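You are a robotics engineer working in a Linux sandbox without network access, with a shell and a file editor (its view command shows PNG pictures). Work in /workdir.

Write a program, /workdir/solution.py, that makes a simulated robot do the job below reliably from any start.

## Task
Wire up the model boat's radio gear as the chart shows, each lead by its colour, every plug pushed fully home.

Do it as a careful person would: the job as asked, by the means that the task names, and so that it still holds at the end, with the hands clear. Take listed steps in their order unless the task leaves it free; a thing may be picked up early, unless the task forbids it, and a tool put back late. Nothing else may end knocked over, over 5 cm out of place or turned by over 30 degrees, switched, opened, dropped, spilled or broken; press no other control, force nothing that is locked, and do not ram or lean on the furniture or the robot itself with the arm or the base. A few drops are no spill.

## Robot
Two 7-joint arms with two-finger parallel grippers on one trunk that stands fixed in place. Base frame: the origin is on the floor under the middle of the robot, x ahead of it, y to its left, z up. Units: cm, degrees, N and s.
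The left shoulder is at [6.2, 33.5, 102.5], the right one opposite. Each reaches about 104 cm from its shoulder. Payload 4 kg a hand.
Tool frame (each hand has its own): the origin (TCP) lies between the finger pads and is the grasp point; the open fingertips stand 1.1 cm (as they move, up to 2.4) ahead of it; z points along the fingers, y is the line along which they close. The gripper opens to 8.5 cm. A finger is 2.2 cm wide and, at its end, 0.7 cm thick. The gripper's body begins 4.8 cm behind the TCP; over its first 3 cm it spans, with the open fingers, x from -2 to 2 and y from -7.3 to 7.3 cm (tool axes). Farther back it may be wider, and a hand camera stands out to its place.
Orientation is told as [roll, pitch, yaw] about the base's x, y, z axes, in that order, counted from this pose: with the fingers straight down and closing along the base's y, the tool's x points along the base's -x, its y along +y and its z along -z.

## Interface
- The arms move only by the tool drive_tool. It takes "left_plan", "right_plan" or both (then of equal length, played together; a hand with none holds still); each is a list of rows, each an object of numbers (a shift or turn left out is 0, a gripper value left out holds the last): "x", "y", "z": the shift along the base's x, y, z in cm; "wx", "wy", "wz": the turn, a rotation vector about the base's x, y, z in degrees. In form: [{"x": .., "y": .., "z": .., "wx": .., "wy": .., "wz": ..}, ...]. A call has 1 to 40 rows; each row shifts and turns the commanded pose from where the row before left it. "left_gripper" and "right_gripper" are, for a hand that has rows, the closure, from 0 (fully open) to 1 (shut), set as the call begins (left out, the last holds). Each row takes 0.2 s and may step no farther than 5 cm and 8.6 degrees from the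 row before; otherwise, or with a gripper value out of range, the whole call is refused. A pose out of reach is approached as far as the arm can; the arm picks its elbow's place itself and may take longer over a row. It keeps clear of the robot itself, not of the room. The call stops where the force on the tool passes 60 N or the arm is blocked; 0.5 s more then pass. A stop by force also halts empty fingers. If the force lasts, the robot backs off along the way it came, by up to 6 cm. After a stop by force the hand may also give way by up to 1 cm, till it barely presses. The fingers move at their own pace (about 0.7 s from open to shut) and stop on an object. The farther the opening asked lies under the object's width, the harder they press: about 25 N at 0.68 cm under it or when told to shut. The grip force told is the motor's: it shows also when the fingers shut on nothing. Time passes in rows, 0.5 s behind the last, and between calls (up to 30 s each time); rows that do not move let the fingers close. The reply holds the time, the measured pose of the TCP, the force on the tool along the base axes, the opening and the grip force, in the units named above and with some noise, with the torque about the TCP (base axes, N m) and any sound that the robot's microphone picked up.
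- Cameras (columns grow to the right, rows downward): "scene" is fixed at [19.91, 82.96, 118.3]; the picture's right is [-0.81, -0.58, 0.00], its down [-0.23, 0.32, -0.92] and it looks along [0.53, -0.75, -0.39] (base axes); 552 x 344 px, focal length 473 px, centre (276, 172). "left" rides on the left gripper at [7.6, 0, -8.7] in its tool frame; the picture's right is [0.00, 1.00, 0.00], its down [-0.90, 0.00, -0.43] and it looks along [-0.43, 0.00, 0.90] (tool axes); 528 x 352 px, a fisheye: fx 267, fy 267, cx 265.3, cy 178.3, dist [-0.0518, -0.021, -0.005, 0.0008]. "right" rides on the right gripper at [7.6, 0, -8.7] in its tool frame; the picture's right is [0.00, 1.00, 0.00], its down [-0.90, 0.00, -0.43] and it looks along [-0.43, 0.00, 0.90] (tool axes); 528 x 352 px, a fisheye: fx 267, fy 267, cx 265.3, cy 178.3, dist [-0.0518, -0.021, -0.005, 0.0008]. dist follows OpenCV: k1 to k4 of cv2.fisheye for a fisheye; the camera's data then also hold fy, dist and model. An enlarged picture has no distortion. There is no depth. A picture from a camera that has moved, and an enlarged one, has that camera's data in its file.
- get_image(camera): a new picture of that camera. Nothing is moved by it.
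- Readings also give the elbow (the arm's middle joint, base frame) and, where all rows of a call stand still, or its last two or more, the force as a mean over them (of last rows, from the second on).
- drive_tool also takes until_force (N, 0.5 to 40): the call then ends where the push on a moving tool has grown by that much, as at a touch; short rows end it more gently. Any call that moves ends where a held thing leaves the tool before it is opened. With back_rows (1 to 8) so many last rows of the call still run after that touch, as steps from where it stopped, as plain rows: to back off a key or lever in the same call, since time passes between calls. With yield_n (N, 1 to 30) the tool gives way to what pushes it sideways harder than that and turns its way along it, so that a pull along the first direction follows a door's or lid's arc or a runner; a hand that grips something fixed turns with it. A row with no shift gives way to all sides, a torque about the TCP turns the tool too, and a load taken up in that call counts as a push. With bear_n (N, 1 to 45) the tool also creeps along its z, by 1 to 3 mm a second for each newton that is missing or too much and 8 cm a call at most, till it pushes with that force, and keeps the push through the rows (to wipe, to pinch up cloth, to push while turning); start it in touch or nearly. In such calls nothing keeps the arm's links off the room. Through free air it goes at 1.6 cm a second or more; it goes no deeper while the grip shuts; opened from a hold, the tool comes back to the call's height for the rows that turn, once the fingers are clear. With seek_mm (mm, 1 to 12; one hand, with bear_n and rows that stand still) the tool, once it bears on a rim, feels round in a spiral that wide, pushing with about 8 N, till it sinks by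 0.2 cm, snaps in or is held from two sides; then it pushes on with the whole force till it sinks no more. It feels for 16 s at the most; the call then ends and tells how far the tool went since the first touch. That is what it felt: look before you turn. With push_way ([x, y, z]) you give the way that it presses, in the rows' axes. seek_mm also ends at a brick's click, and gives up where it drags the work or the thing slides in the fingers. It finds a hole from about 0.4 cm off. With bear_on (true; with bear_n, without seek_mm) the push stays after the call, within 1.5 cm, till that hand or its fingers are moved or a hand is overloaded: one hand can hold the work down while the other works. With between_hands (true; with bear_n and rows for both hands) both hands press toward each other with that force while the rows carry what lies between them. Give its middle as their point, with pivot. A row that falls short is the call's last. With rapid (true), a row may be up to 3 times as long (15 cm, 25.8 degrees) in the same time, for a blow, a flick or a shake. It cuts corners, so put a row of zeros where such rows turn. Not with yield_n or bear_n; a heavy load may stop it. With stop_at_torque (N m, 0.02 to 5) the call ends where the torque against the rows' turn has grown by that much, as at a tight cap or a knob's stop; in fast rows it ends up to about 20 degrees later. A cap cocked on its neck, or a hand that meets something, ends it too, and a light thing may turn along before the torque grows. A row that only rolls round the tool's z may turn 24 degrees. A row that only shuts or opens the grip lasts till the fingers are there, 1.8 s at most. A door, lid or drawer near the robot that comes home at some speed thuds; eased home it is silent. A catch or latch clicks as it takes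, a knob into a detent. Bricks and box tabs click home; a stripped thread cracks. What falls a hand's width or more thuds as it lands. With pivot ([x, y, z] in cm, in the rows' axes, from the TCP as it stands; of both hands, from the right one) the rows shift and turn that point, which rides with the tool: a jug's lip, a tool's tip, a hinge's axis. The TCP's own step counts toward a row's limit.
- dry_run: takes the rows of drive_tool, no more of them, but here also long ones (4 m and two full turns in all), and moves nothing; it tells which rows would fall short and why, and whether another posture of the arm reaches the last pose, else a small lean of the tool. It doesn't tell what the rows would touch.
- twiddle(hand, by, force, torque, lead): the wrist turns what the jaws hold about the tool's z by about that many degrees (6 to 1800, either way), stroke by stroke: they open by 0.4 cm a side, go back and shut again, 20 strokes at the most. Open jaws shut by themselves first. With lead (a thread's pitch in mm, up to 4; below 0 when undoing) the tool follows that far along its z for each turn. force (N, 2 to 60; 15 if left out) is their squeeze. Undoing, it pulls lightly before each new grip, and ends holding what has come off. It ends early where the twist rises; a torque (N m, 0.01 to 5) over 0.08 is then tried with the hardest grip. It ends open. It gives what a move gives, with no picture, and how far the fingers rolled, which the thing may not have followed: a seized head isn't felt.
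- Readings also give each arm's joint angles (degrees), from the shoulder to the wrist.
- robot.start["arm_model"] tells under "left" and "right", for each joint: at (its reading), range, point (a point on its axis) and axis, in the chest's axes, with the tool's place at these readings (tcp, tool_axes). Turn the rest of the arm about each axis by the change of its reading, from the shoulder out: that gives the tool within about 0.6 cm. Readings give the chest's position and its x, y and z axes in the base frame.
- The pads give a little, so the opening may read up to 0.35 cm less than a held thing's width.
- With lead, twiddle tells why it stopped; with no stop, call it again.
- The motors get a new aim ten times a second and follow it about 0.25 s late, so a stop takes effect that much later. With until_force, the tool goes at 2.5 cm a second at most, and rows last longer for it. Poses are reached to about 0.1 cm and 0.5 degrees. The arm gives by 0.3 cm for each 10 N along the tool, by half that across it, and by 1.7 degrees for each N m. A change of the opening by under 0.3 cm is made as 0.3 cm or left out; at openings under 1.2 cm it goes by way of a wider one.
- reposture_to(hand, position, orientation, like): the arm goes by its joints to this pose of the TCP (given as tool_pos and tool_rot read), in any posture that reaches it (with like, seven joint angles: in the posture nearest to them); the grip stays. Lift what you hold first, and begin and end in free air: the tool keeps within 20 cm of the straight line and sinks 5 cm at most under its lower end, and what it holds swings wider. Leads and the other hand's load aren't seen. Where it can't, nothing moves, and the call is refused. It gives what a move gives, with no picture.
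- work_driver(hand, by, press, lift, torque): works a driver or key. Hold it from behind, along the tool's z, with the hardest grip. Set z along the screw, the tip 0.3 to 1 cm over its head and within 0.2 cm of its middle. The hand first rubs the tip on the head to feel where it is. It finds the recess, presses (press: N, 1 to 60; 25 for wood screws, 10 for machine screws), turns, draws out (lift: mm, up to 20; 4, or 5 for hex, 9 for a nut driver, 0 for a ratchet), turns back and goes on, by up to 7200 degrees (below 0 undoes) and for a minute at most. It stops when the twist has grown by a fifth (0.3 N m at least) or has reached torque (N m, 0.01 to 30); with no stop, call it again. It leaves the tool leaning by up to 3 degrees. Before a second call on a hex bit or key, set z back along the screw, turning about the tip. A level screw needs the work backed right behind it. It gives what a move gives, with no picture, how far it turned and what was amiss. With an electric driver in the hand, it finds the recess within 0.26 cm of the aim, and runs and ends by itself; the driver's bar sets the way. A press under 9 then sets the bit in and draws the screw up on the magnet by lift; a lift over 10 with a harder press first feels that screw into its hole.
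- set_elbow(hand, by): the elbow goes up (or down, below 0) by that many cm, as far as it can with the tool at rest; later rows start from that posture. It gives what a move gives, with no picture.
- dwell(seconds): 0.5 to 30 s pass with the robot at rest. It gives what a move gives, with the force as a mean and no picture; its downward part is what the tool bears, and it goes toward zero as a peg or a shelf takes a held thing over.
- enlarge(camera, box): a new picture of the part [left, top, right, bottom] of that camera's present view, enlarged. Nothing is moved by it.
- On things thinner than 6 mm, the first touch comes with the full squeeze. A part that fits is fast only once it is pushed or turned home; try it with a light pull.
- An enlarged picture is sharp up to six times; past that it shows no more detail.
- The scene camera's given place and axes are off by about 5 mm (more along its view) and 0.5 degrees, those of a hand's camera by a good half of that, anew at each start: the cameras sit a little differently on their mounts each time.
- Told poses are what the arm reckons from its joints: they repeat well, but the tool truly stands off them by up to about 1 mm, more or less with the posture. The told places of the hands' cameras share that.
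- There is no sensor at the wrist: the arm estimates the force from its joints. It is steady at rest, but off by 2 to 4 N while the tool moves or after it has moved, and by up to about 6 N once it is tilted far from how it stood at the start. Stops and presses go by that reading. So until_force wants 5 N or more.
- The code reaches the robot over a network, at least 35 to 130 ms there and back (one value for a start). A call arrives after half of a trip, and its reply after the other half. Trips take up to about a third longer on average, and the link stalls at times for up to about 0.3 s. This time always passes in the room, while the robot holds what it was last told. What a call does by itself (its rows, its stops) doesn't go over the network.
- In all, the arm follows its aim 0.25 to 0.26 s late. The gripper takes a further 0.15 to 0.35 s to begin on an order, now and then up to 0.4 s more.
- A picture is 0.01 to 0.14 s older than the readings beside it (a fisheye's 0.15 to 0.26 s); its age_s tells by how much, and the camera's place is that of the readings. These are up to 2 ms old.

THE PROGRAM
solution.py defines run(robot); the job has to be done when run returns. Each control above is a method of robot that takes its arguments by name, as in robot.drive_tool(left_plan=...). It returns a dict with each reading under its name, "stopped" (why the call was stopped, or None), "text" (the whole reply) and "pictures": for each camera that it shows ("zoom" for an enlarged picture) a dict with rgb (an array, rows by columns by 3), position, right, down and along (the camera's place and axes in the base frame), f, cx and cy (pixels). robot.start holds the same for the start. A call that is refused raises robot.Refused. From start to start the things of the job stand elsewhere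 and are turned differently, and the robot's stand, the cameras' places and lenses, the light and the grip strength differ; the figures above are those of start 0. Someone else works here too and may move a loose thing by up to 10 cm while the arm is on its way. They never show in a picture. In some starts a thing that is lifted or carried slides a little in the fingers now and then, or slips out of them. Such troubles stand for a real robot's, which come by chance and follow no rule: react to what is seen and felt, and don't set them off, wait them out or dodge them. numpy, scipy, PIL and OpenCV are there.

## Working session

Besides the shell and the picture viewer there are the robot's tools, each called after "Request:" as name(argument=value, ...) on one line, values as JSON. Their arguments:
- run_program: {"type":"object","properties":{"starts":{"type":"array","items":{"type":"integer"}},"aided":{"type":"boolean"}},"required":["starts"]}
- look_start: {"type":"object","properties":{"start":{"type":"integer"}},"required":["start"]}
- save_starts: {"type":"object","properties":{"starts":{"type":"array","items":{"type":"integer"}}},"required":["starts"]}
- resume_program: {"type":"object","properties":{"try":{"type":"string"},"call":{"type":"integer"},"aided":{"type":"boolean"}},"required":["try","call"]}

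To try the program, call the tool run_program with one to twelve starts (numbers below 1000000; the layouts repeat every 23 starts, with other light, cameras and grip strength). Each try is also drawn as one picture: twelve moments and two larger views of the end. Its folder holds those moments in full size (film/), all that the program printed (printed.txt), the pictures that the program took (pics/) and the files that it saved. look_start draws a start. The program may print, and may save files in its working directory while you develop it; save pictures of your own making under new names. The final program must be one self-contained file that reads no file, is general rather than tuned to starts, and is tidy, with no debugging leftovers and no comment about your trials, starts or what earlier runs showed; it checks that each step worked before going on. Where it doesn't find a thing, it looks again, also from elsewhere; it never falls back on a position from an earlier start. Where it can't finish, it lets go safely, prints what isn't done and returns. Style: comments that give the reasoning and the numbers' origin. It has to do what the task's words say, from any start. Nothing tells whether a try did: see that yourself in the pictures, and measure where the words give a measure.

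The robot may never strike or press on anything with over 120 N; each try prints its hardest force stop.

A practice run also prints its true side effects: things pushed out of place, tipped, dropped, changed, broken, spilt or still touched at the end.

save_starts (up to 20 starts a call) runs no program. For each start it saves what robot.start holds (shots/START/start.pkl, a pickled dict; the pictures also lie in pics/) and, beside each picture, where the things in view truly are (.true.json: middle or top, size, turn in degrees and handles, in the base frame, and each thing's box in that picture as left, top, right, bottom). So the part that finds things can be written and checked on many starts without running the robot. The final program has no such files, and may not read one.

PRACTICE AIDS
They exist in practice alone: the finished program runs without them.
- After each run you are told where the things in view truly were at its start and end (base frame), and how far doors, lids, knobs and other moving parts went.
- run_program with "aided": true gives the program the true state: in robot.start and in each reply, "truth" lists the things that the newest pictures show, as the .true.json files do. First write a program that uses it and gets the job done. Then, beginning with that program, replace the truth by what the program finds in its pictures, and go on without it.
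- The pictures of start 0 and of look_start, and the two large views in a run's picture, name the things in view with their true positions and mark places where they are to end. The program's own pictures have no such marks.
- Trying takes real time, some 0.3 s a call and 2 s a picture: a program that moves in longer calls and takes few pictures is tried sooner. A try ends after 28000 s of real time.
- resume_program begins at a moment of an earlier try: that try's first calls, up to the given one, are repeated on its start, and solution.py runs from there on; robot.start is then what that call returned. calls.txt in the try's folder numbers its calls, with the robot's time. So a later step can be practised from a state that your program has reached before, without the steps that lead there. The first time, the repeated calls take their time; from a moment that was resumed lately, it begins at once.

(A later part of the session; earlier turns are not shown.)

```bash
cd /workdir && cat src/a_head.py src/b_view.py
```

```text
"""Wire the model boat's radio gear: six leads, twelve plugs, twelve upright sockets.

The plugs lie flat and the sockets face up.  A hand therefore takes a plug from
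above, with its camera on the cord's side, and swings forward by a right angle: the
pin then points down and the camera sees pin and socket between the fingers.

Units: cm, degrees, N.  Places are in the base frame unless said otherwise.
"""
from collections import Counter, namedtuple
from contextlib import contextmanager, suppress

import cv2
import numpy as np
from scipy.optimize import least_squares
from scipy.spatial import cKDTree
from scipy.spatial.transform import Rotation

# ---------------------------------------------------------------- the gear

# The wiring chart, row by row.
CHART = {
    "red": ("BATTERY OUT", "FUSE IN"),
    "orange": ("FUSE OUT", "CONTROLLER POWER"),
    "blue": ("CONTROLLER MOTOR", "MOTOR IN"),
    "yellow": ("RECEIVER SPEED", "CONTROLLER SIGNAL"),
    "green": ("RECEIVER RUDDER", "SERVO IN"),
    "white": ("RECEIVER LIGHT", "MAST LIGHT IN"),
}
POWER_LEADS = ("red", "orange", "blue")  # thick, short pins; the others have thin, long ones

# Hue of each coloured lead and how far it may stray, in degrees.  Orange and yellow are narrow
# because the board's wood (40) lies between them.
HUES = {"red": (1, 9), "orange": (25, 8), "yellow": (51, 7), "green": (128, 14), "blue": (221, 14)}
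# A plug, measured in close pictures: a barrel, with a strain relief behind it and a pin before it.
BARREL_RADIUS, BARREL_HALF, RELIEF_END = 0.65, 1.3, 2.3
PIN_LENGTH = {True: 1.0, False: 1.4}  # power, signal
PIN_RIMS = {True: ((2.14, 0.27), (2.27, 0.2)), False: ((2.57, 0.16), (2.77, 0.05))}  # place and radius where its taper begins and ends
# Share of a plug's outline that has to show: where one is expected, with a cord on it, by itself.
PLUG_SEEN, PLUG_LIKELY, PLUG_SURE = 0.3, 0.42, 0.75
CROSSED = 0.2  # with more than this share of cord under the fingertips, it may be caught with the plug
SLACK_REACH = 20.0  # this far from its plugged-in mate a plug is neither pulled nor pushed by the stiff cord
# Plugging in one end swings the other sideways and rolls it toward the board.  Unless it lies this far behind
# the sockets and this far from that socket, it ends against the board's edge, where no finger fits.
CLEAR_BEHIND, CLEAR_REACH = 14.3, 17.8
HANG_HEIGHT, HANG_OUT = 32.0, 6.0  # held this high by one plug, a lead hangs free; its other plug this far out
LOOP_REACH, LOOP_HEIGHT = 11.0, 14.0  # a wired lead's loop hangs out this far at most, and can be drawn up this high
# The force reading is off by up to 4 N in motion: a touch has to be more, a bump in free air much more.
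TOUCH, BUMP = 7.0, 14.0
PUSH = 21.0  # a plug snaps home at less; the barrel slides in a weak grip at about 29 N
HOLD_SEEN, HOLD_CLEAR = 0.38, 0.5  # scores of a plug in the fingers: the least, and one with no cord across its pin
SEAT_SEEN = 0.3   # the same for a plug in its socket, whose pin does not show
PROUD = 0.18      # a plug that seems to stand this much too high is not home; the measure is good to about 0.1

# Before giving up: rounds over all leads, attempts at a lead in each, seconds in all.
LAPS, ATTEMPTS, PATIENCE = 3, 8, 4000.0

# The board's own frame has its origin on the table under MOTOR IN, y along the row of
# sockets toward the battery and x toward the back.  Its measures are triangulated from
# close pictures.  Sockets: y, height of the rim.
SOCKETS = {
    "BATTERY OUT": (34.35, 4.3), "FUSE IN": (26.9, 3.9), "FUSE OUT": (22.5, 3.9),
    "CONTROLLER POWER": (16.2, 3.9), "CONTROLLER MOTOR": (11.8, 3.9),
    "CONTROLLER SIGNAL": (7.4, 3.9), "MOTOR IN": (0.0, 4.3), "RECEIVER SPEED": (-7.5, 3.65),
    "RECEIVER RUDDER": (-11.9, 3.65), "RECEIVER LIGHT": (-16.3, 3.65),
    "SERVO IN": (-23.6, 4.25), "MAST LIGHT IN": (-32.1, 3.9),
}
LEAD_OF = {socket: colour for colour, pair in CHART.items() for socket in pair}
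# Modules: middle y, half width, height, hue (None for the black and the grey one).
MODULES = [(34.35, 3.2, 4.2, 221), (24.7, 4.3, 3.8, 2), (11.8, 6.5, 3.8, None), (0.0, 3.2, 4.2, None),
           (-11.9, 6.5, 3.55, 150), (-23.6, 3.2, 4.15, 275), (-32.1, 3.2, 3.8, 22)]
MODULE_X, BOARD_BACK = (-2.8, 4.2), 7.8
# All that stands on the table here, as boxes: x from, to, y from, to, height.
FIXTURES = [(*MODULE_X, y - half, y + half, top) for y, half, top, _ in MODULES] + [
    (-3.3, BOARD_BACK, -36.6, 38.8, 1.1),  # the board itself
    (3.6, 8.4, -1.8, 1.8, 5.0),       # motor and propeller
    (4.2, 5.0, -17.7, -16.9, 10.0),   # aerial
    (3.6, 7.6, -24.4, -22.8, 5.4),    # rudder
    (4.5, 6.1, -32.9, -31.3, 8.6)]    # mast lamp
CHART_FOOT, CHART_HALF, CHART_SLOPE = 29.3, 22.0, 1.73  # it leans back by 30 degrees
RING_HEIGHT = 0.1  # of a socket over its module
HOLE_RADIUS = {True: 0.325, False: 0.235}  # to the bright ring; power, signal

# ---------------------------------------------------------------- the hand

HANDS = ("left", "right")
SIDE = {"left": 1, "right": -1}
UP = np.array([0.0, 0.0, 1.0])
CAMERA_AT = np.array([7.63, 0.0, -8.67])  # tool frame, from the pictures' data
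# Lines of sight: to the middle of the picture's part above the fingers, and between their open tips.
ABOVE_FINGERS, BETWEEN_FINGERS = np.array([-0.22, 0.0, 0.975]), np.array([-0.64, 0.0, 0.768])
# Parts of a hand's picture: all above the fingers, a plug just ahead of them, a plug in them.
WIDE_BOX, CLOSE_BOX, HAND_BOX = [145, 0, 385, 240], [185, 110, 345, 270], [205, 175, 325, 295]
FINGERTIP, PAD_HALF = 2.4, 1.1  # the nearly shut fingers' end ahead of the TCP, and half their width
WRIST_TO_TCP = 31.0  # from the arm model
ARM_LENGTH = 72.8    # shoulder to wrist is 73.5 when stretched; keep a little bend
ARM_FOLDED = 25.2    # shoulder to wrist with the elbow at its end
YAW_RANGE = 168.0    # about the arm's bearing; the last joint ends at 175
WIDEST_REACH = 55.0  # across from its shoulder, at which a hand can still come square at a socket
APPROACH_GAP = 2.5
DEEPEST = 0.8        # the fingertips go no farther than this past a plug's axis
CARRY_HEIGHT = 13.3  # over the table: the pin clears the aerial
GIVE = 0.047         # cm for each N by which the arm gives at the fingertips
# Tilts of the fingers toward the pin.  Under 6 degrees the hand would meet the table's edge when it is at
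# a socket; over 33 the barrel hides the hole from the camera.  Most plugs lie too far off for such a
# tilt.  Down to -16 the pads still cover the barrel, which can then be swivelled in them.
LEAST_TILT, GOOD_TILT, BEST_TILT, MOST_TILT = -16.0, 6.0, 15.0, 33.0
# What it costs to take a plug at each tilt: nothing, a swivel, or laying it down nearer and starting over.
TILT_COST = {14: 0, 10: 0.5, 18: 1, 22: 3, 4: 5, 0: 5, -4: 5.5, -8: 6, -12: 7, -15: 8,
             -20: 18, -24: 19, -28: 20, -32: 22, 28: 9}
UPRIGHT = 88.5       # a plug's pitch over its socket: a push tips the hand by the rest


def unit(v):
    return v / np.linalg.norm(v, axis=-1, keepdims=True)


def wrap(angle):
    return (angle + 180.0) % 360.0 - 180.0


def heading(angle):
    """Level unit vector(s) at this angle from the x axis."""
    a = np.radians(angle)
    return np.stack([np.cos(a), np.sin(a), np.zeros_like(a)], -1)


def bearing(v):
    return np.degrees(np.arctan2(v[..., 1], v[..., 0]))


def ramp(x, low, high):
    return np.clip((x - low) / (high - low), 0.0, 1.0)


def lattice(*axes):
    """All combinations of these values, one to a row."""
    return np.stack(np.meshgrid(*axes), -1).reshape(-1, len(axes))


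def tool_axes(yaw, lean):
    """Tool axes (columns) with the jaws closing level.

    At lean 0 the fingers point down and the camera stands out toward `yaw`;
    at lean 90 the fingers point toward `yaw` and the camera is on top.
    """
    ahead, a = heading(yaw), np.radians(lean)
    x = np.cos(a) * ahead + np.sin(a) * UP
    z = np.sin(a) * ahead - np.cos(a) * UP
    return np.stack([x, np.cross(z, x), z], 1)


def closure(gap):
    """Gripper value for an opening: it reads 8.5 at 0, 0.77 at 0.9, and is linear between."""
    return float(np.interp(gap, [0.0, 0.77, 1.68, 4.27, 8.5], [1.0, 0.9, 0.8, 0.5, 0.0]))


class Setback(Exception):
    """A step did not work out; the job goes on from a fresh look."""


# ---------------------------------------------------------------- pictures

class View:
    """A picture and its camera.  `mount` corrects the told place: shift and turn in camera axes."""

    def __init__(self, picture, mount=np.zeros(6)):
        self.rgb = np.asarray(picture["rgb"])
        self.told_at = np.array(picture["position"], float)
        axes = np.array([picture["right"], picture["down"], picture["along"]], float).T
        self.told_axes = Rotation.from_matrix(axes).as_matrix()
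        self.focal = np.array([picture["f"], picture.get("fy", picture["f"])], float)
        self.middle = np.array([picture["cx"], picture["cy"]], float)
        self.fisheye = np.array(picture["dist"]) if picture.get("model") == "fisheye" else None
        self.maps, self.gain = {}, np.ones(3, np.float32)
        self.set_mount(mount)

    def set_mount(self, mount):
        self.at = self.told_at + self.told_axes @ mount[:3]
        self.axes = self.told_axes @ Rotation.from_rotvec(mount[3:], degrees=True).as_matrix()

    def project(self, points):
        q = (np.asarray(points, float) - self.at) @ self.axes
        if self.fisheye is None:
            return q[..., :2] / np.maximum(q[..., 2:], 1e-3) * self.focal + self.middle
        off = np.maximum(np.linalg.norm(q[..., :2], axis=-1, keepdims=True), 1e-9)
        angle = np.minimum(np.arctan2(off, q[..., 2:]), 1.4)
        bent = angle * np.polyval(np.r_[self.fisheye[::-1], 1.0], angle ** 2)
        return q[..., :2] / off * bent * self.focal + self.middle

    def sees(self, points, margin=3):
        pixel = self.project(points)
        return ((pixel > margin) & (pixel < np.array(self.rgb.shape[1::-1]) - margin)).all(-1)

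    def sample(self, image, points):
        """Values of `image` at a 2-D array of points in space (pixel centres lie at +0.5)."""
        pixel = (self.project(points) - 0.5).astype(np.float32)
        return cv2.remap(image, pixel, None, cv2.INTER_LINEAR, borderMode=cv2.BORDER_REPLICATE)

    def slide(self, point, height):
        """Move a point along its line of sight to this height."""
        way = point - self.at
        return self.at + way * (height - self.at[2]) / way[..., 2:]


def level_grid(middle, half, step):
    """Square grid of points round `middle`: first index along x, second along y."""
    d = np.arange(-round(half / step), round(half / step) + 1) * step
    return middle + np.stack(np.broadcast_arrays(d[:, None], d[None, :], 0.0), -1)


def find_hole(view, near, radius, within):
    """Middle of the socket nearest to the look of one, on the level of `near`; None if unsure.

    A socket is a dark disc in a thin bright ring.  That step from dark to bright survives
    shadow, the black module and most glare, so it is all that is asked for.
    """
    step = 0.02
    if not view.sees(near, 12):
        return None
    grid = level_grid(near, within + 0.5, step)
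    grey = np.log(view.rgb.astype(np.float32).mean(2) + 12.0)
    patch = cv2.GaussianBlur(view.sample(grey, grid), (0, 0), 1.0)
    rays = heading(np.arange(0.0, 360.0, 11.25))[:, :2]
    n, edge = len(patch), int(0.5 / step)

    def shifted(offset):
        i, j = np.rint(offset / step).astype(int) + edge
        return patch[i:i + n - 2 * edge, j:j + n - 2 * edge]

    rise = np.stack([shifted(r * (radius + 0.025)) - shifted(r * (radius - 0.07)) for r in rays])
    score = np.minimum(rise, 0.25).mean(0) + np.minimum(np.percentile(rise, 25, axis=0), 0.25)
    middle = np.array(np.unravel_index(score.argmax(), score.shape), float) + edge
    # Fit a circle to the steepest rise on each ray, twice, leaving out hidden parts.
    along = np.arange(radius - 0.14, radius + 0.1, 0.005) / step
    for _ in range(2):
        at = (middle + rays[:, None] * along[None, :, None]).astype(np.float32)
        slope = np.diff(cv2.remap(patch, at[..., 1], at[..., 0], cv2.INTER_CUBIC), axis=1)
        slope = cv2.GaussianBlur(slope, (9, 1), 2.0)
        found = (along[slope.argmax(1)] + along[1:][slope.argmax(1)]) / 2
        design, good = np.c_[rays, np.ones(len(rays))], slope.max(1) > 0.003
        for limit in (0.06, 0.035, 0.025):
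            if good.sum() < 20:
                return None
            fit = np.linalg.lstsq(design[good], found[good], rcond=None)[0]
            good = (np.abs(design @ fit - found) < limit / step) & (slope.max(1) > 0.003)
        middle += fit[:2]
    if good.sum() < 22 or abs(fit[2] * step - radius + 0.02) > 0.055:
        return None
    return grid[0, 0] + np.r_[middle * step, 0.0]


class Board:
    """Where the board stands: its origin and its turn about the vertical."""

    def __init__(self, pose):
        self.pose = np.array(pose, float)
        self.origin, self.yaw, self.table = self.pose[:3], self.pose[3], self.pose[2]
        self.axes = Rotation.from_euler("z", self.yaw, degrees=True).as_matrix()

    def to_base(self, points):
        return np.asarray(points, float) @ self.axes.T + self.origin

    def to_board(self, points):
        return (points - self.origin) @ self.axes

    def socket(self, name):
        return self.to_base([0.0, *SOCKETS[name]])

    def open_to_plugs(self, points):
        """Is this on the table, within a lead's length of the board and short of the chart?"""
        x, y, _ = np.moveaxis(self.to_board(points), -1, 0)
        return (x > -11) & (x < np.where(np.abs(y) < CHART_HALF, CHART_FOOT, 33)) & (np.abs(y) < 60)

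    def floor(self, point):
        """The height of what is under a point."""
        x, y, z = self.to_board(point)
        return self.table + max([0.0] + [top for x0, x1, y0, y1, top in FIXTURES if x0 < x < x1 and y0 < y < y1 and top < z])

    def off_chart(self, points):
        x, y, z = np.moveaxis(self.to_board(points), -1, 0)
        return np.maximum((z - CHART_SLOPE * (x - CHART_FOOT)) / np.hypot(1.0, CHART_SLOPE), np.abs(y) - CHART_HALF)

    def clearance(self, points, boxes=()):
        """How far points are from the fixtures, the chart and any further boxes (not the table)."""
        x, y, z = np.moveaxis(self.to_board(points), -1, 0)
        gaps = [self.off_chart(points)]
        for x0, x1, y0, y1, top in [*FIXTURES, *boxes]:
            out = np.stack([np.maximum(x0 - x, x - x1), np.maximum(y0 - y, y - y1), z - top])
            gaps.append(np.linalg.norm(np.maximum(out, 0), axis=0) + np.minimum(out.max(0), 0))
        return np.min(gaps, axis=0)


def find_board(views):
    """Rough pose of the board from the five coloured module tops; None if they are not seen."""
    tops = [(x, y + f * half, top, hue) for y, half, top, hue in MODULES if hue is not None
            for x in np.linspace(MODULE_X[0] + 0.4, MODULE_X[1] - 0.4, 4) for f in np.linspace(-0.9, 0.9, 4)]
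    tops = np.array(tops)
    colours = [cv2.cvtColor(v.rgb.astype(np.float32) / 255, cv2.COLOR_RGB2HSV) for v in views]

    def share_seen(poses):
        points = (poses[:, None, :3] + heading(poses[:, 3])[:, None] * tops[:, :1]
                  + heading(poses[:, 3] + 90)[:, None] * tops[:, 1:2] + UP * tops[:, 2:3])
        hits = []
        for view, hsv in zip(views, colours):
            pixel = (view.project(points) - 0.5).astype(np.float32)
            h, s, v = cv2.split(cv2.remap(hsv, pixel, None, cv2.INTER_NEAREST))
            hits.append((np.abs(wrap(h - tops[:, 3])) < 14) & (s > 0.5) & (v > 0.15))
        return np.mean(hits, (0, 2))

    # Anywhere before the robot, at the height of a table, about square to the robot.
    poses = lattice(np.arange(48, 76, 2.0), np.arange(-26, 27, 2.0), np.arange(68, 81, 3.0), np.arange(-12, 13, 4.0))
    for size in (1.0, 0.4, 0.2):
        best = poses[share_seen(poses).argmax()]
        d = np.arange(-3, 4) * size
        poses = best + lattice(d, d, d, d)
    share = share_seen(poses)
    return Board(poses[share > 0.97 * share.max()].mean(0)) if share.max() > 0.3 else None


def calibrate(shots, board):
    """Fit the board's pose and both cameras' mounts to the sockets seen in (hand, view) pairs.

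    The mounts are told to about 3 mm and 0.3 degrees only, which is more than a hole's radius.
    Returns the board, the mounts and, for each hand, the number of views that bear them out.
    """
    guess = np.r_[board.pose, np.zeros(12)]
    prior = np.r_[np.full(4, 2.0), np.tile([0.4, 0.4, 0.4, 0.4, 0.4, 0.4], 2)]

    def apply(x):
        for hand, view in shots:
            view.set_mount(x[4 + 6 * HANDS.index(hand):][:6])
        return Board(x[:4])

    def misses(x, seen):
        """How far each line of sight passes from its socket, in the picture's two directions."""
        placed = apply(x)
        return np.array([(v.project(placed.socket(name)) - pixel) / v.focal * depth
                         for _, v, name, pixel, depth in seen])

    x, seen = guess, []
    for within in (1.2, 0.5):
        board, seen = apply(x), []
        for hand, view in shots:
            for name in SOCKETS:
                hole = find_hole(view, board.socket(name), HOLE_RADIUS[LEAD_OF[name] in POWER_LEADS], within)
                if hole is not None:
                    seen.append((hand, view, name, view.project(hole), np.linalg.norm(hole - view.at)))
        if len(seen) < 8:
            return board, dict.fromkeys(HANDS, np.zeros(6)), dict.fromkeys(HANDS, 0)
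        # Told poses are good to about 1 mm, so that is the scale of an honest miss.
        x = least_squares(lambda x: np.r_[misses(x, seen).ravel() / 0.1, (x - guess) / prior], x, loss="soft_l1").x
    good = np.linalg.norm(misses(x, seen), axis=1) < 0.25
    note("calib", np.round(x, 2), len(seen), good.sum(), np.sqrt((misses(x, seen)[good] ** 2).mean()).round(3))  #DBG
    keep("calib", dict(x=x, seen=[(h, v.told_at, v.told_axes, v.focal, v.middle, n, p, d) for h, v, n, p, d in seen]))  #DBG
    counts = {h: len({id(s[1]) for s, ok in zip(seen, good) if ok and s[0] == h}) for h in HANDS}
    return apply(x), dict(zip(HANDS, x[4:].reshape(2, 6))), counts
```

```bash
cd /workdir && sed -n 1,380p src/f_job.py
```

```text
# ---------------------------------------------------------------- the job

# A way to take a plug to a socket.  `crossed`: share of cord under the fingertips; `too_far`: it has to be brought
# nearer first; `in_danger`: its mate, if that would roll against the board.
Option = namedtuple("Option", "cost crossed hand plug hold socket too_far in_danger")


class Job:
    def __init__(self, robot):
        self.arms = Arms(robot)
        self.board = self.planner = None
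        self.hand = None     # the hand that is out over the table; the other waits at its side
        self.filled = set()  # sockets with their plug in
        self.redone = set()  # sockets whose plug has been taken out and put in afresh
        self.last_seen = {}  # colour: where its loose plugs were
        self.views = []      # of the latest look
        self.height_errors = {hand: [] for hand in HANDS}
        self.tried = Counter()  # (colour, way of going about it): how often, since that lead last got further
        self.chance = np.random.default_rng(0)  # so that a second attempt differs from the first

    def missing(self, colour):
        return [s for s in CHART[colour] if s not in self.filled]

    def attempt(self, step, *arguments):
        """Try a step and pass on its result.  After a setback, let go and get clear."""
        try:
            return step(*arguments)
        except Setback as setback:
            print("setback:", setback)
            note("SETBACK", setback)  #DBG
            with suppress(Setback):
                self.recover()

    def wire(self):
        """Lead by lead, since half a lead lies in the others' way; then see that all are still in."""
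        for _ in range(3):
            if self.planner is None:
                self.attempt(self.get_bearings)
        if self.planner is None:
            return
        order = self.attempt(self.survey) or list(CHART)
        note("ORDER", order)  #DBG
        for lap in range(LAPS):
            for colour in order:
                for _ in range(ATTEMPTS):
                    if not self.missing(colour) or self.arms.reading["clock"] > PATIENCE:
                        break
                    later = self.attempt(self.work_on, colour, lap == 0)
                    if "pop" in self.arms.heard:
                        note("POP")  #DBG
                        self.attempt(self.mend, colour)
                    if later:
                        break
            if len(self.filled) == len(SOCKETS) and self.attempt(self.inspect):
                return

    # ------------------------------------------------------------ looking

    def get_bearings(self):
        """Find the board, and calibrate both hand cameras on its sockets."""
        arms = self.arms
        arms.move({h: [(np.array([52.0, 26.0 * SIDE[h], 104.0]), arms.yaw[h], 0.0)] for h in HANDS}, gap=8.5)
        for hand in HANDS:
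            arms.settle_posture(hand)
        board = find_board([View(arms.call("get_image", camera="scene")["pictures"]["scene"])] + [arms.picture(h) for h in HANDS])
        if board is None:
            raise Setback("the board is not in sight")
        # Turning the hand tells the camera's sideways errors from the board's place; leaning it, the others.
        shots, turn = [], {h: np.sign(arms.yaw[h]) for h in HANDS}
        for yaw, lean, y in ((150, 0, 24), (90, 0, 22), (30, 0, 20), (-70, -8, 20), (-70, 38, 16), (0, 30, 16), (40, 35, 20)):
            arms.move({h: [looking_at(board.to_base([0, y * SIDE[h], 4]), 24, yaw * turn[h], lean)] for h in HANDS})
            shots += [(h, arms.picture(h, WIDE_BOX)) for h in HANDS]
        self.board, arms.mounts, counts = calibrate(shots, board)
        note("views", counts)  #DBG
        if min(counts.values()) < 3:
            raise Setback("the sockets do not show well enough")
        arms.move({h: [looking_at(self.board.to_base([17, 30 * SIDE[h], 0]), 36, 0, 26)] for h in HANDS})
        arms.gains = {h: table_gain(arms.picture(h, WIDE_BOX), self.board) for h in HANDS}
        self.planner = Planner(arms, self.board, self.filled)
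        keep("cal", dict(board=self.board.pose, mounts=arms.mounts, gains=arms.gains))  #DBG

    def bring_out(self, hand):
        if hand != self.hand:
            self.park([h for h in HANDS if h != hand])
            self.hand = hand

    def park(self, hands):
        """Take these hands to their own sides, high up and out of each other's way."""
        arms = self.arms
        places = {h: (np.array([50.0, 52.0 * SIDE[h], self.board.table + 30]), 0.0, 10.0) for h in hands}
        for _ in range(3):
            away = [h for h in hands if not arms.is_at(h, places[h])]
            if not away:
                return
            arms.move({h: [raised(arms.pose(h), max(0.0, self.board.table + 24 - arms.tcp(h)[2])), places[h]] for h in away})
            for hand in away:
                if not arms.is_at(hand, places[hand]) and arms.tcp(hand)[2] > self.board.table + 15:
                    arms.reposture(hand, places[hand])
        raise Setback("a hand does not get out of the way")

    def hand_for(self, spot):
        """Bring out a hand that can look at `spot`."""
        if self.hand is None or spot[1] * SIDE[self.hand] < -6:
            self.bring_out("left" if spot[1] > 0 else "right")
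        return self.hand

    def picture_from(self, spot, half, offset, height):
        """A picture of `spot` from this high over it, shifted by `offset` (outward, leftward)."""
        arms, hand = self.arms, self.hand_for(spot)
        yaw = 0.6 * arms.outward(hand, spot)
        eye = spot + offset[0] * heading(yaw) + offset[1] * heading(yaw + 90) + height * UP
        arms.move({hand: [looking_at(eye, 0.0, yaw, 20.0)]}, gap=8.5)
        arms.settle_posture(hand)
        return arms.picture_of(hand, spot, half)

    def look(self, spot, half):
        """The loose plugs within `half` of `spot`, from three views some 35 degrees apart."""
        board = self.board
        spot = np.r_[spot[:2], board.table + 1.0]
        self.views = [self.picture_from(spot, half, offset, 26.0 + 0.4 * half) for offset in ((-10, 0), (2, 9), (2, -9))]
        # An arm's small errors of angle make all that it sees up to 0.4 cm too high or too low.  Plugs that lie flat tell by how much.
        errors = self.height_errors[self.hand]
        error = np.median(errors or [0.0])
        for view in self.views:
            view.at = view.at - error * UP
        plugs = []
        for colour in CHART:
            loose = len(self.missing(colour))
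            found = [p for p in (find_plugs(colour, self.views, board, spot, half) if loose else [])
                     if all(np.linalg.norm(p.at - board.socket(s) - BARREL_HALF * UP) > 1.5 for s in self.filled)]
            if found: note("  ", colour, *[f"{p.score:.2f}{(p.pose - [0, 0, board.table, 0, 0]).round(1)}" for p in found[:3]])  #DBG
            found = [p for p in found if believable(p, self.views, board)][:loose]
            if len(found) == loose > 0 or (found and colour not in self.last_seen):
                self.last_seen[colour] = np.mean([p.at for p in found], axis=0)
            plugs += found
        heights = [p.at[2] + error - board.table - BARREL_RADIUS for p in plugs if p.score > PLUG_SURE and abs(p.pitch) < 4]
        errors += [h for h in heights if abs(h) < 0.6]
        self.planner.loose = [settle(p, board, np.median(errors or [0.0]) - error) for p in plugs]
        keep("look", dict(hand=self.hand, spot=spot, half=half, error=error))  #DBG
        return self.planner.loose

    def survey(self):
        """Look along the table behind the board.

        Returns the colours, those first that lie nearest to a socket of theirs: they are plugged
        without being dragged across others, and make room for the rest.
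        """
        for y in (28.0, 2.0, -22.0):
            self.look(self.board.to_base([15.0, y, 0.0]), 19.0)

        def way(colour):
            seen = self.last_seen.get(colour)
            return np.inf if seen is None else min(abs(self.board.to_board(seen)[1] - SOCKETS[s][0]) for s in CHART[colour])

        return sorted(CHART, key=way)

    def cords(self, spot, half, heights, but=None):
        """Where cords run in the latest views, as a tree of places (x, y)."""
        return cKDTree(np.concatenate([cord_points(c, self.views, spot, half, heights) for c in CHART if c != but]))

    def crossed(self, plug):
        """Share of cord under the fingertips, if they were to take this plug."""
        return clutter(plug, self.cords(plug.at, 3.5, plug.at[2] + np.arange(-0.45, 2.1, 0.4)))

    def study(self, colour, spot):
        """The loose plugs of a colour at `spot`, from views that have them near the middle."""
        for _ in range(2):
            plugs = [p for p in self.look(spot, 12.5) if p.colour == colour]
            central = [p for p in plugs if np.linalg.norm((p.at - spot)[:2]) < 9.5]
            if central or not plugs:
                return central
            spot = plugs[0].at
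        return []

    def search(self, colour):
        """The loose plugs of a colour: looked for where they were, then wherever else they may have got to."""
        board, anchor = self.board, self.anchor(colour)
        plugs = self.study(colour, self.last_seen[colour]) if colour in self.last_seen else []
        middle = np.mean([SOCKETS[s][0] for s in CHART[colour]]) if anchor is None else board.to_board(anchor)[1]
        spots = [(14, 0), (13, 20), (13, -20)]
        if anchor is None:
            spots += [(14, 42), (14, -42), (14, 64), (14, -64), (0, 0), (0, 24), (0, -24)]
        for x, y in spots:
            if not plugs and abs(middle + y) < 58:
                rough = [p.at for p in self.look(board.to_base([x, np.clip(middle + y, -46, 46), 0]), 19.0) if p.colour == colour]
                plugs = rough and self.study(colour, np.mean(rough, axis=0) if np.ptp(rough, axis=0).max() < 13 else rough[0])
        return plugs

    def anchor(self, colour):
        """The tail of this lead's plug that is already in, or None."""
        return next((self.board.socket(s) + (BARREL_HALF + RELIEF_END) * UP for s in CHART[colour] if s in self.filled), None)

    # ------------------------------------------------------------ one plug

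    def work_on(self, colour, may_wait):
        """Take one step with this lead.  Returns True if it had better wait till the others are out of its way.

        Of the ways that are open, the plainest is taken; each time that one is tried it counts for less.
        """
        plugs, empty = self.search(colour), self.missing(colour)
        full = [s for s in CHART[colour] if s in self.filled]
        options = [option for plug in plugs for option in self.ways_to_take(plug)]
        tidy = [option for option in options if option.crossed < CROSSED]
        begun = full or any(count for (lead, _), count in self.tried.items() if lead == colour)
        if not tidy and may_wait and not begun:
            note("WAIT", colour)  #DBG
            return True
        ways = {}  # name: drawback, step
        if options:
            ways["take"] = 0.0 if tidy else 2.2, lambda: self.connect(min(tidy or options, key=lambda option: option.cost))
        if plugs:
            ways["fetch"] = 1.6, lambda: self.fetch(plugs[self.tried[colour, "fetch"] % len(plugs)])
        if full:
            ways["lay out"] = 1.1, lambda: self.lay_out(full[0], plugs)
        if not plugs:  # a plug that does not lie about may stand in its socket
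            for socket in set(empty) - self.open_holes(empty):
                ways[socket] = 1.0, lambda socket=socket: self.replug(socket)
        if not ways:
            raise Setback(f"no {colour} plug is to be seen")
        name = min(ways, key=lambda name: ways[name][0] + self.tried[colour, name] * (1.0 if name == "take" else 1.5))
        self.tried[colour, name] += 1
        ways[name][1]()
        return False

    def ways_to_take(self, plug):
        """With which hand and hold this plug can be taken to which socket, and what speaks against each."""
        arms, planner, board = self.arms, self.planner, self.board
        crossed = self.crossed(plug)
        mate = next((p for p in planner.loose if p.colour == plug.colour and p is not plug), None)
        for hand in HANDS:
            cost, hold = planner.best_hold(hand, plug)
            note("  option", hand, plug.pose, hold and (hold.tilt, hold.at), round(cost, 1), "clutter", round(crossed, 2))  #DBG
            for socket in self.missing(plug.colour) if hold else ():
                across = abs(board.socket(socket)[1] - arms.shoulder[hand][1])
                too_far = across > WIDEST_REACH or hold.tilt < LEAST_TILT
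                rolls = mate is not None and not planner.stays_clear(mate, socket)
                # The nearer socket first: the other plug is then dragged least.
                total = (cost + 60 * crossed + 0.1 * across + 30 * (across > WIDEST_REACH) + 6 * rolls
                         + 0.4 * np.linalg.norm(plug.at - board.socket(socket)) + 4 * self.tried[plug.colour, "take"] * self.chance.random())
                yield Option(total, crossed, hand, plug, hold, socket, too_far, mate if rolls else None)

    def connect(self, option):
        """Take a plug to its socket, unless it or its mate has to be put in a better place first."""
        _, _, hand, plug, hold, socket, too_far, in_danger = option
        colour = plug.colour
        if too_far:
            return self.shift(hand, plug, hold, self.free_place(plug, lambda place: self.can_lay(hand, plug, hold, place)))
        if in_danger and not self.tried[colour, "make way"] and self.make_way(in_danger, socket, hand):
            return
        note("CONNECT", colour, socket, hand, plug.pose, hold.tilt, truth_of(colour))  #DBG
        self.bring_out(hand)
        others = [p.at for p in self.planner.loose if p.colour == colour and np.linalg.norm(p.at - plug.at) > 1.0]
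        with self.putting_back(plug, hold):
            self.deliver(colour, self.pick_up(plug, hold), socket)
        self.tried = Counter({key: count for key, count in self.tried.items() if key[0] != colour})
        for at in others:  # the stiff cord has drawn it toward the board
            self.last_seen[colour] = at - 2.5 * self.board.axes[:, 0]

    def make_way(self, plug, socket, hand):
        """Move this plug back, so that it stays off the board when its mate goes into that socket; False if that is not easy."""
        holds = {h: self.planner.best_hold(h, plug, {-15: 0, -12: 1, -20: 2}) for h in HANDS}
        hand = min(HANDS, key=lambda h: holds[h][0] + 3 * (h != hand) + 0.2 * abs(plug.at[1] - self.arms.shoulder[h][1]))
        hold = holds[hand][1]
        if hold is None or self.crossed(plug) > CROSSED:
            return False
        try:  # a longer move would drag the whole lead
            laid = self.free_place(plug, lambda place: np.linalg.norm(place.at - plug.at) < 10
                                   and self.planner.stays_clear(place, socket, 1.8) and self.can_lay(hand, plug, hold, place))
        except Setback:
            return False
        self.tried.update({(plug.colour, "make way"): 1, (plug.colour, "take"): -1})
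        self.shift(hand, plug, hold, laid)
        return True

    def deliver(self, colour, hold, socket, upright=False):
        """Bring the held plug upright, unless it is already, and plug it in."""
        planner, board, hand = self.planner, self.board, self.hand
        anchor, y = self.anchor(colour), SOCKETS[socket][0]
        if anchor is not None:  # turn it toward the other end, where the cord has most slack
            y += 0.3 * (board.to_board(anchor)[1] - y)
        start, turning = self.arms.pose(hand), board.to_base([9.0, y, CARRY_HEIGHT])
        self.carry(colour, raised(start, 2.0), (np.r_[(0.8 * start[0] + 0.2 * turning)[:2], turning[2]], *start[1:]))
        # A cord that lies across the socket stays behind if the plug comes down to one side of it.
        sides = [0.0, -2.5, 3.0, -3.5]
        for _ in range(8):
            if not sides or not hold.is_firm() or not LEAST_TILT - 8 < hold.tilt < MOST_TILT:
                break
            if hold.tilt < GOOD_TILT:
                tip, yaw, lean = planner.wall(hand, colour, hold, y)
                note("  wall", board.to_board(tip), round(yaw), lean)  #DBG
                high = hold.on_tip(colour, np.r_[(tip + 1.2 * heading(yaw))[:2], board.table + CARRY_HEIGHT - 2.5], yaw, lean)
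                self.swing(hold, turning, high, upright)
                hold = self.swivel(colour, hold, tip, yaw, lean)
                self.carry(colour, high)
            else:
                yaw = planner.socket_yaw(hand, socket, hold)
                over = board.to_base([max(sides[0], 2.0), SOCKETS[socket][0], CARRY_HEIGHT + abs(sides[0])])
                self.swing(hold, turning, hold.pose(over, yaw, UPRIGHT), upright)
                hold = self.check_hold(colour, hold)
                if hold.is_firm() and GOOD_TILT <= hold.tilt < MOST_TILT:
                    hold, hole = self.feel_module(colour, hold, socket, yaw, sides.pop(0))
                    if (hole is not None or len(sides) < 2) and self.plug_in(colour, hold, board.socket(socket) if hole is None else hole, yaw):
                        self.filled.add(socket)
                        self.let_go()
                        return self.rise()
                    self.carry(colour, raised(self.arms.pose(hand), 4.0))
            upright = True
        raise Setback(f"the {colour} plug does not go into {socket}")

    def holding(self):
        return abs(self.arms.gap(self.hand) - 2 * BARREL_RADIUS) < 0.2

    def carry(self, colour, *poses, step=2.0, **options):
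        self.arms.go(self.hand, *poses, step=step, **options)
        if not self.holding():
            raise Setback(f"the {colour} plug slipped out")

    def lower(self, pose, beyond, start=0.4):
        """Go straight down to `pose` or a little beyond, till something is touched; returns how far above it that was."""
        arms, hand = self.arms, self.hand
        path = [raised(pose, min(start, arms.tcp(hand)[2] - pose[0][2])), raised(pose, -beyond)]
        if arms.move({hand: path}, step=0.25, until_force=TOUCH):
            arms.step(hand, [0.05 * UP])
        return arms.tcp(hand)[2] - pose[0][2]

    def hover(self, pose, **options):
        """Come down to just short of a grasp.  Where a loop may hang over it, come in low from behind, which pushes that aside."""
        arms, behind = self.arms, self.planner.past_loops(pose)
        short = raised(pose, 1.8) if behind else drawn_back(pose, 3.5)
        if behind: note("  behind", round(behind, 1))  #DBG
        entry = short[0] + behind * self.board.axes[:, 0], *short[1:]
        high = max(2.0, self.board.table + CARRY_HEIGHT + 4 - entry[0][2])
        arms.go(self.hand, raised(entry, high + 3), raised(entry, high - 5 * (high > 7)), **options)
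        arms.go(self.hand, entry, short, step=0.5, until_force=BUMP)

    def pick_up(self, plug, hold):
        """Grasp a plug that lies about and lift it; returns how it lies in the fingers."""
        arms, planner, hand = self.arms, self.planner, self.hand
        beside = Hold(hold.at * [1, 0, 1] + [0, np.clip(hold.at[1], -0.45, 0.45), 0], hold.tilt)
        self.hover(planner.grasp(hand, plug, beside), gap=APPROACH_GAP)
        # One view does not tell the height, so that is kept.
        seen = fit_plug(plug, [arms.picture(hand, CLOSE_BOX)], [0.4, 0.4, 0.0, 6.0, 0.0])
        note("  close", round(seen.score, 2), seen.pose - plug.pose)  #DBG
        if seen.score < PLUG_SEEN:
            raise Setback(f"the {plug.colour} plug is not where it was")
        pose = planner.grasp(hand, seen, beside)
        arms.go(hand, drawn_back(pose, 1.8), step=0.5, until_force=BUMP)
        beyond = 0.3 * (hold.pivot[2] > FINGERTIP - DEEPEST + 0.01)  # feel for the table, if it is that near
        above = self.lower(pose, beyond)
        if abs(hold.at[1]) > 0.5 and above < 1.5:
            pose = planner.grasp(hand, seen, hold)
            arms.move({hand: [raised(pose, max(above, 0.0) + 0.05)]}, step=0.25, until_force=BUMP)
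            above = self.lower(pose, beyond)
        note("  touch", round(above, 2))  #DBG
        if above > 0.4:
            raise Setback("something is in the fingers' way")
        arms.grip(hand, 0.0)
        if not self.holding():
            raise Setback("the fingers did not close on the barrel")
        # Up to 1 mm is the error of the table's height; more is something under a fingertip.
        hold = Hold.of(Plug(plug.colour, seen.pose + [0, 0, np.clip(above, -0.1, 0.1), 0, 0]), arms.pose(hand))
        planner.loose = [p for p in planner.loose if np.linalg.norm(p.at - plug.at) > 1.0]
        pose = arms.pose(hand)
        self.carry(plug.colour, raised(pose, 3.0), step=0.5, until_force=BUMP)
        seen = self.check_hold(plug.colour, hold)
        if seen is hold and self.tried[plug.colour, "unclear"] < 2:  # after that, put it down to poor light
            self.tried[plug.colour, "unclear"] += 1
            self.lower(pose, 0.2)
            arms.grip(hand, APPROACH_GAP)
            raise Setback(f"a cord seems to be caught with the {plug.colour} plug")
        return seen

    def check_hold(self, colour, hold):
        """See how the plug lies in the fingers; returns `hold` itself if that does not show."""
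        arms, hand, shots = self.arms, self.hand, []
        while True:
            if not self.holding():
                raise Setback(f"the {colour} plug slipped out")
```

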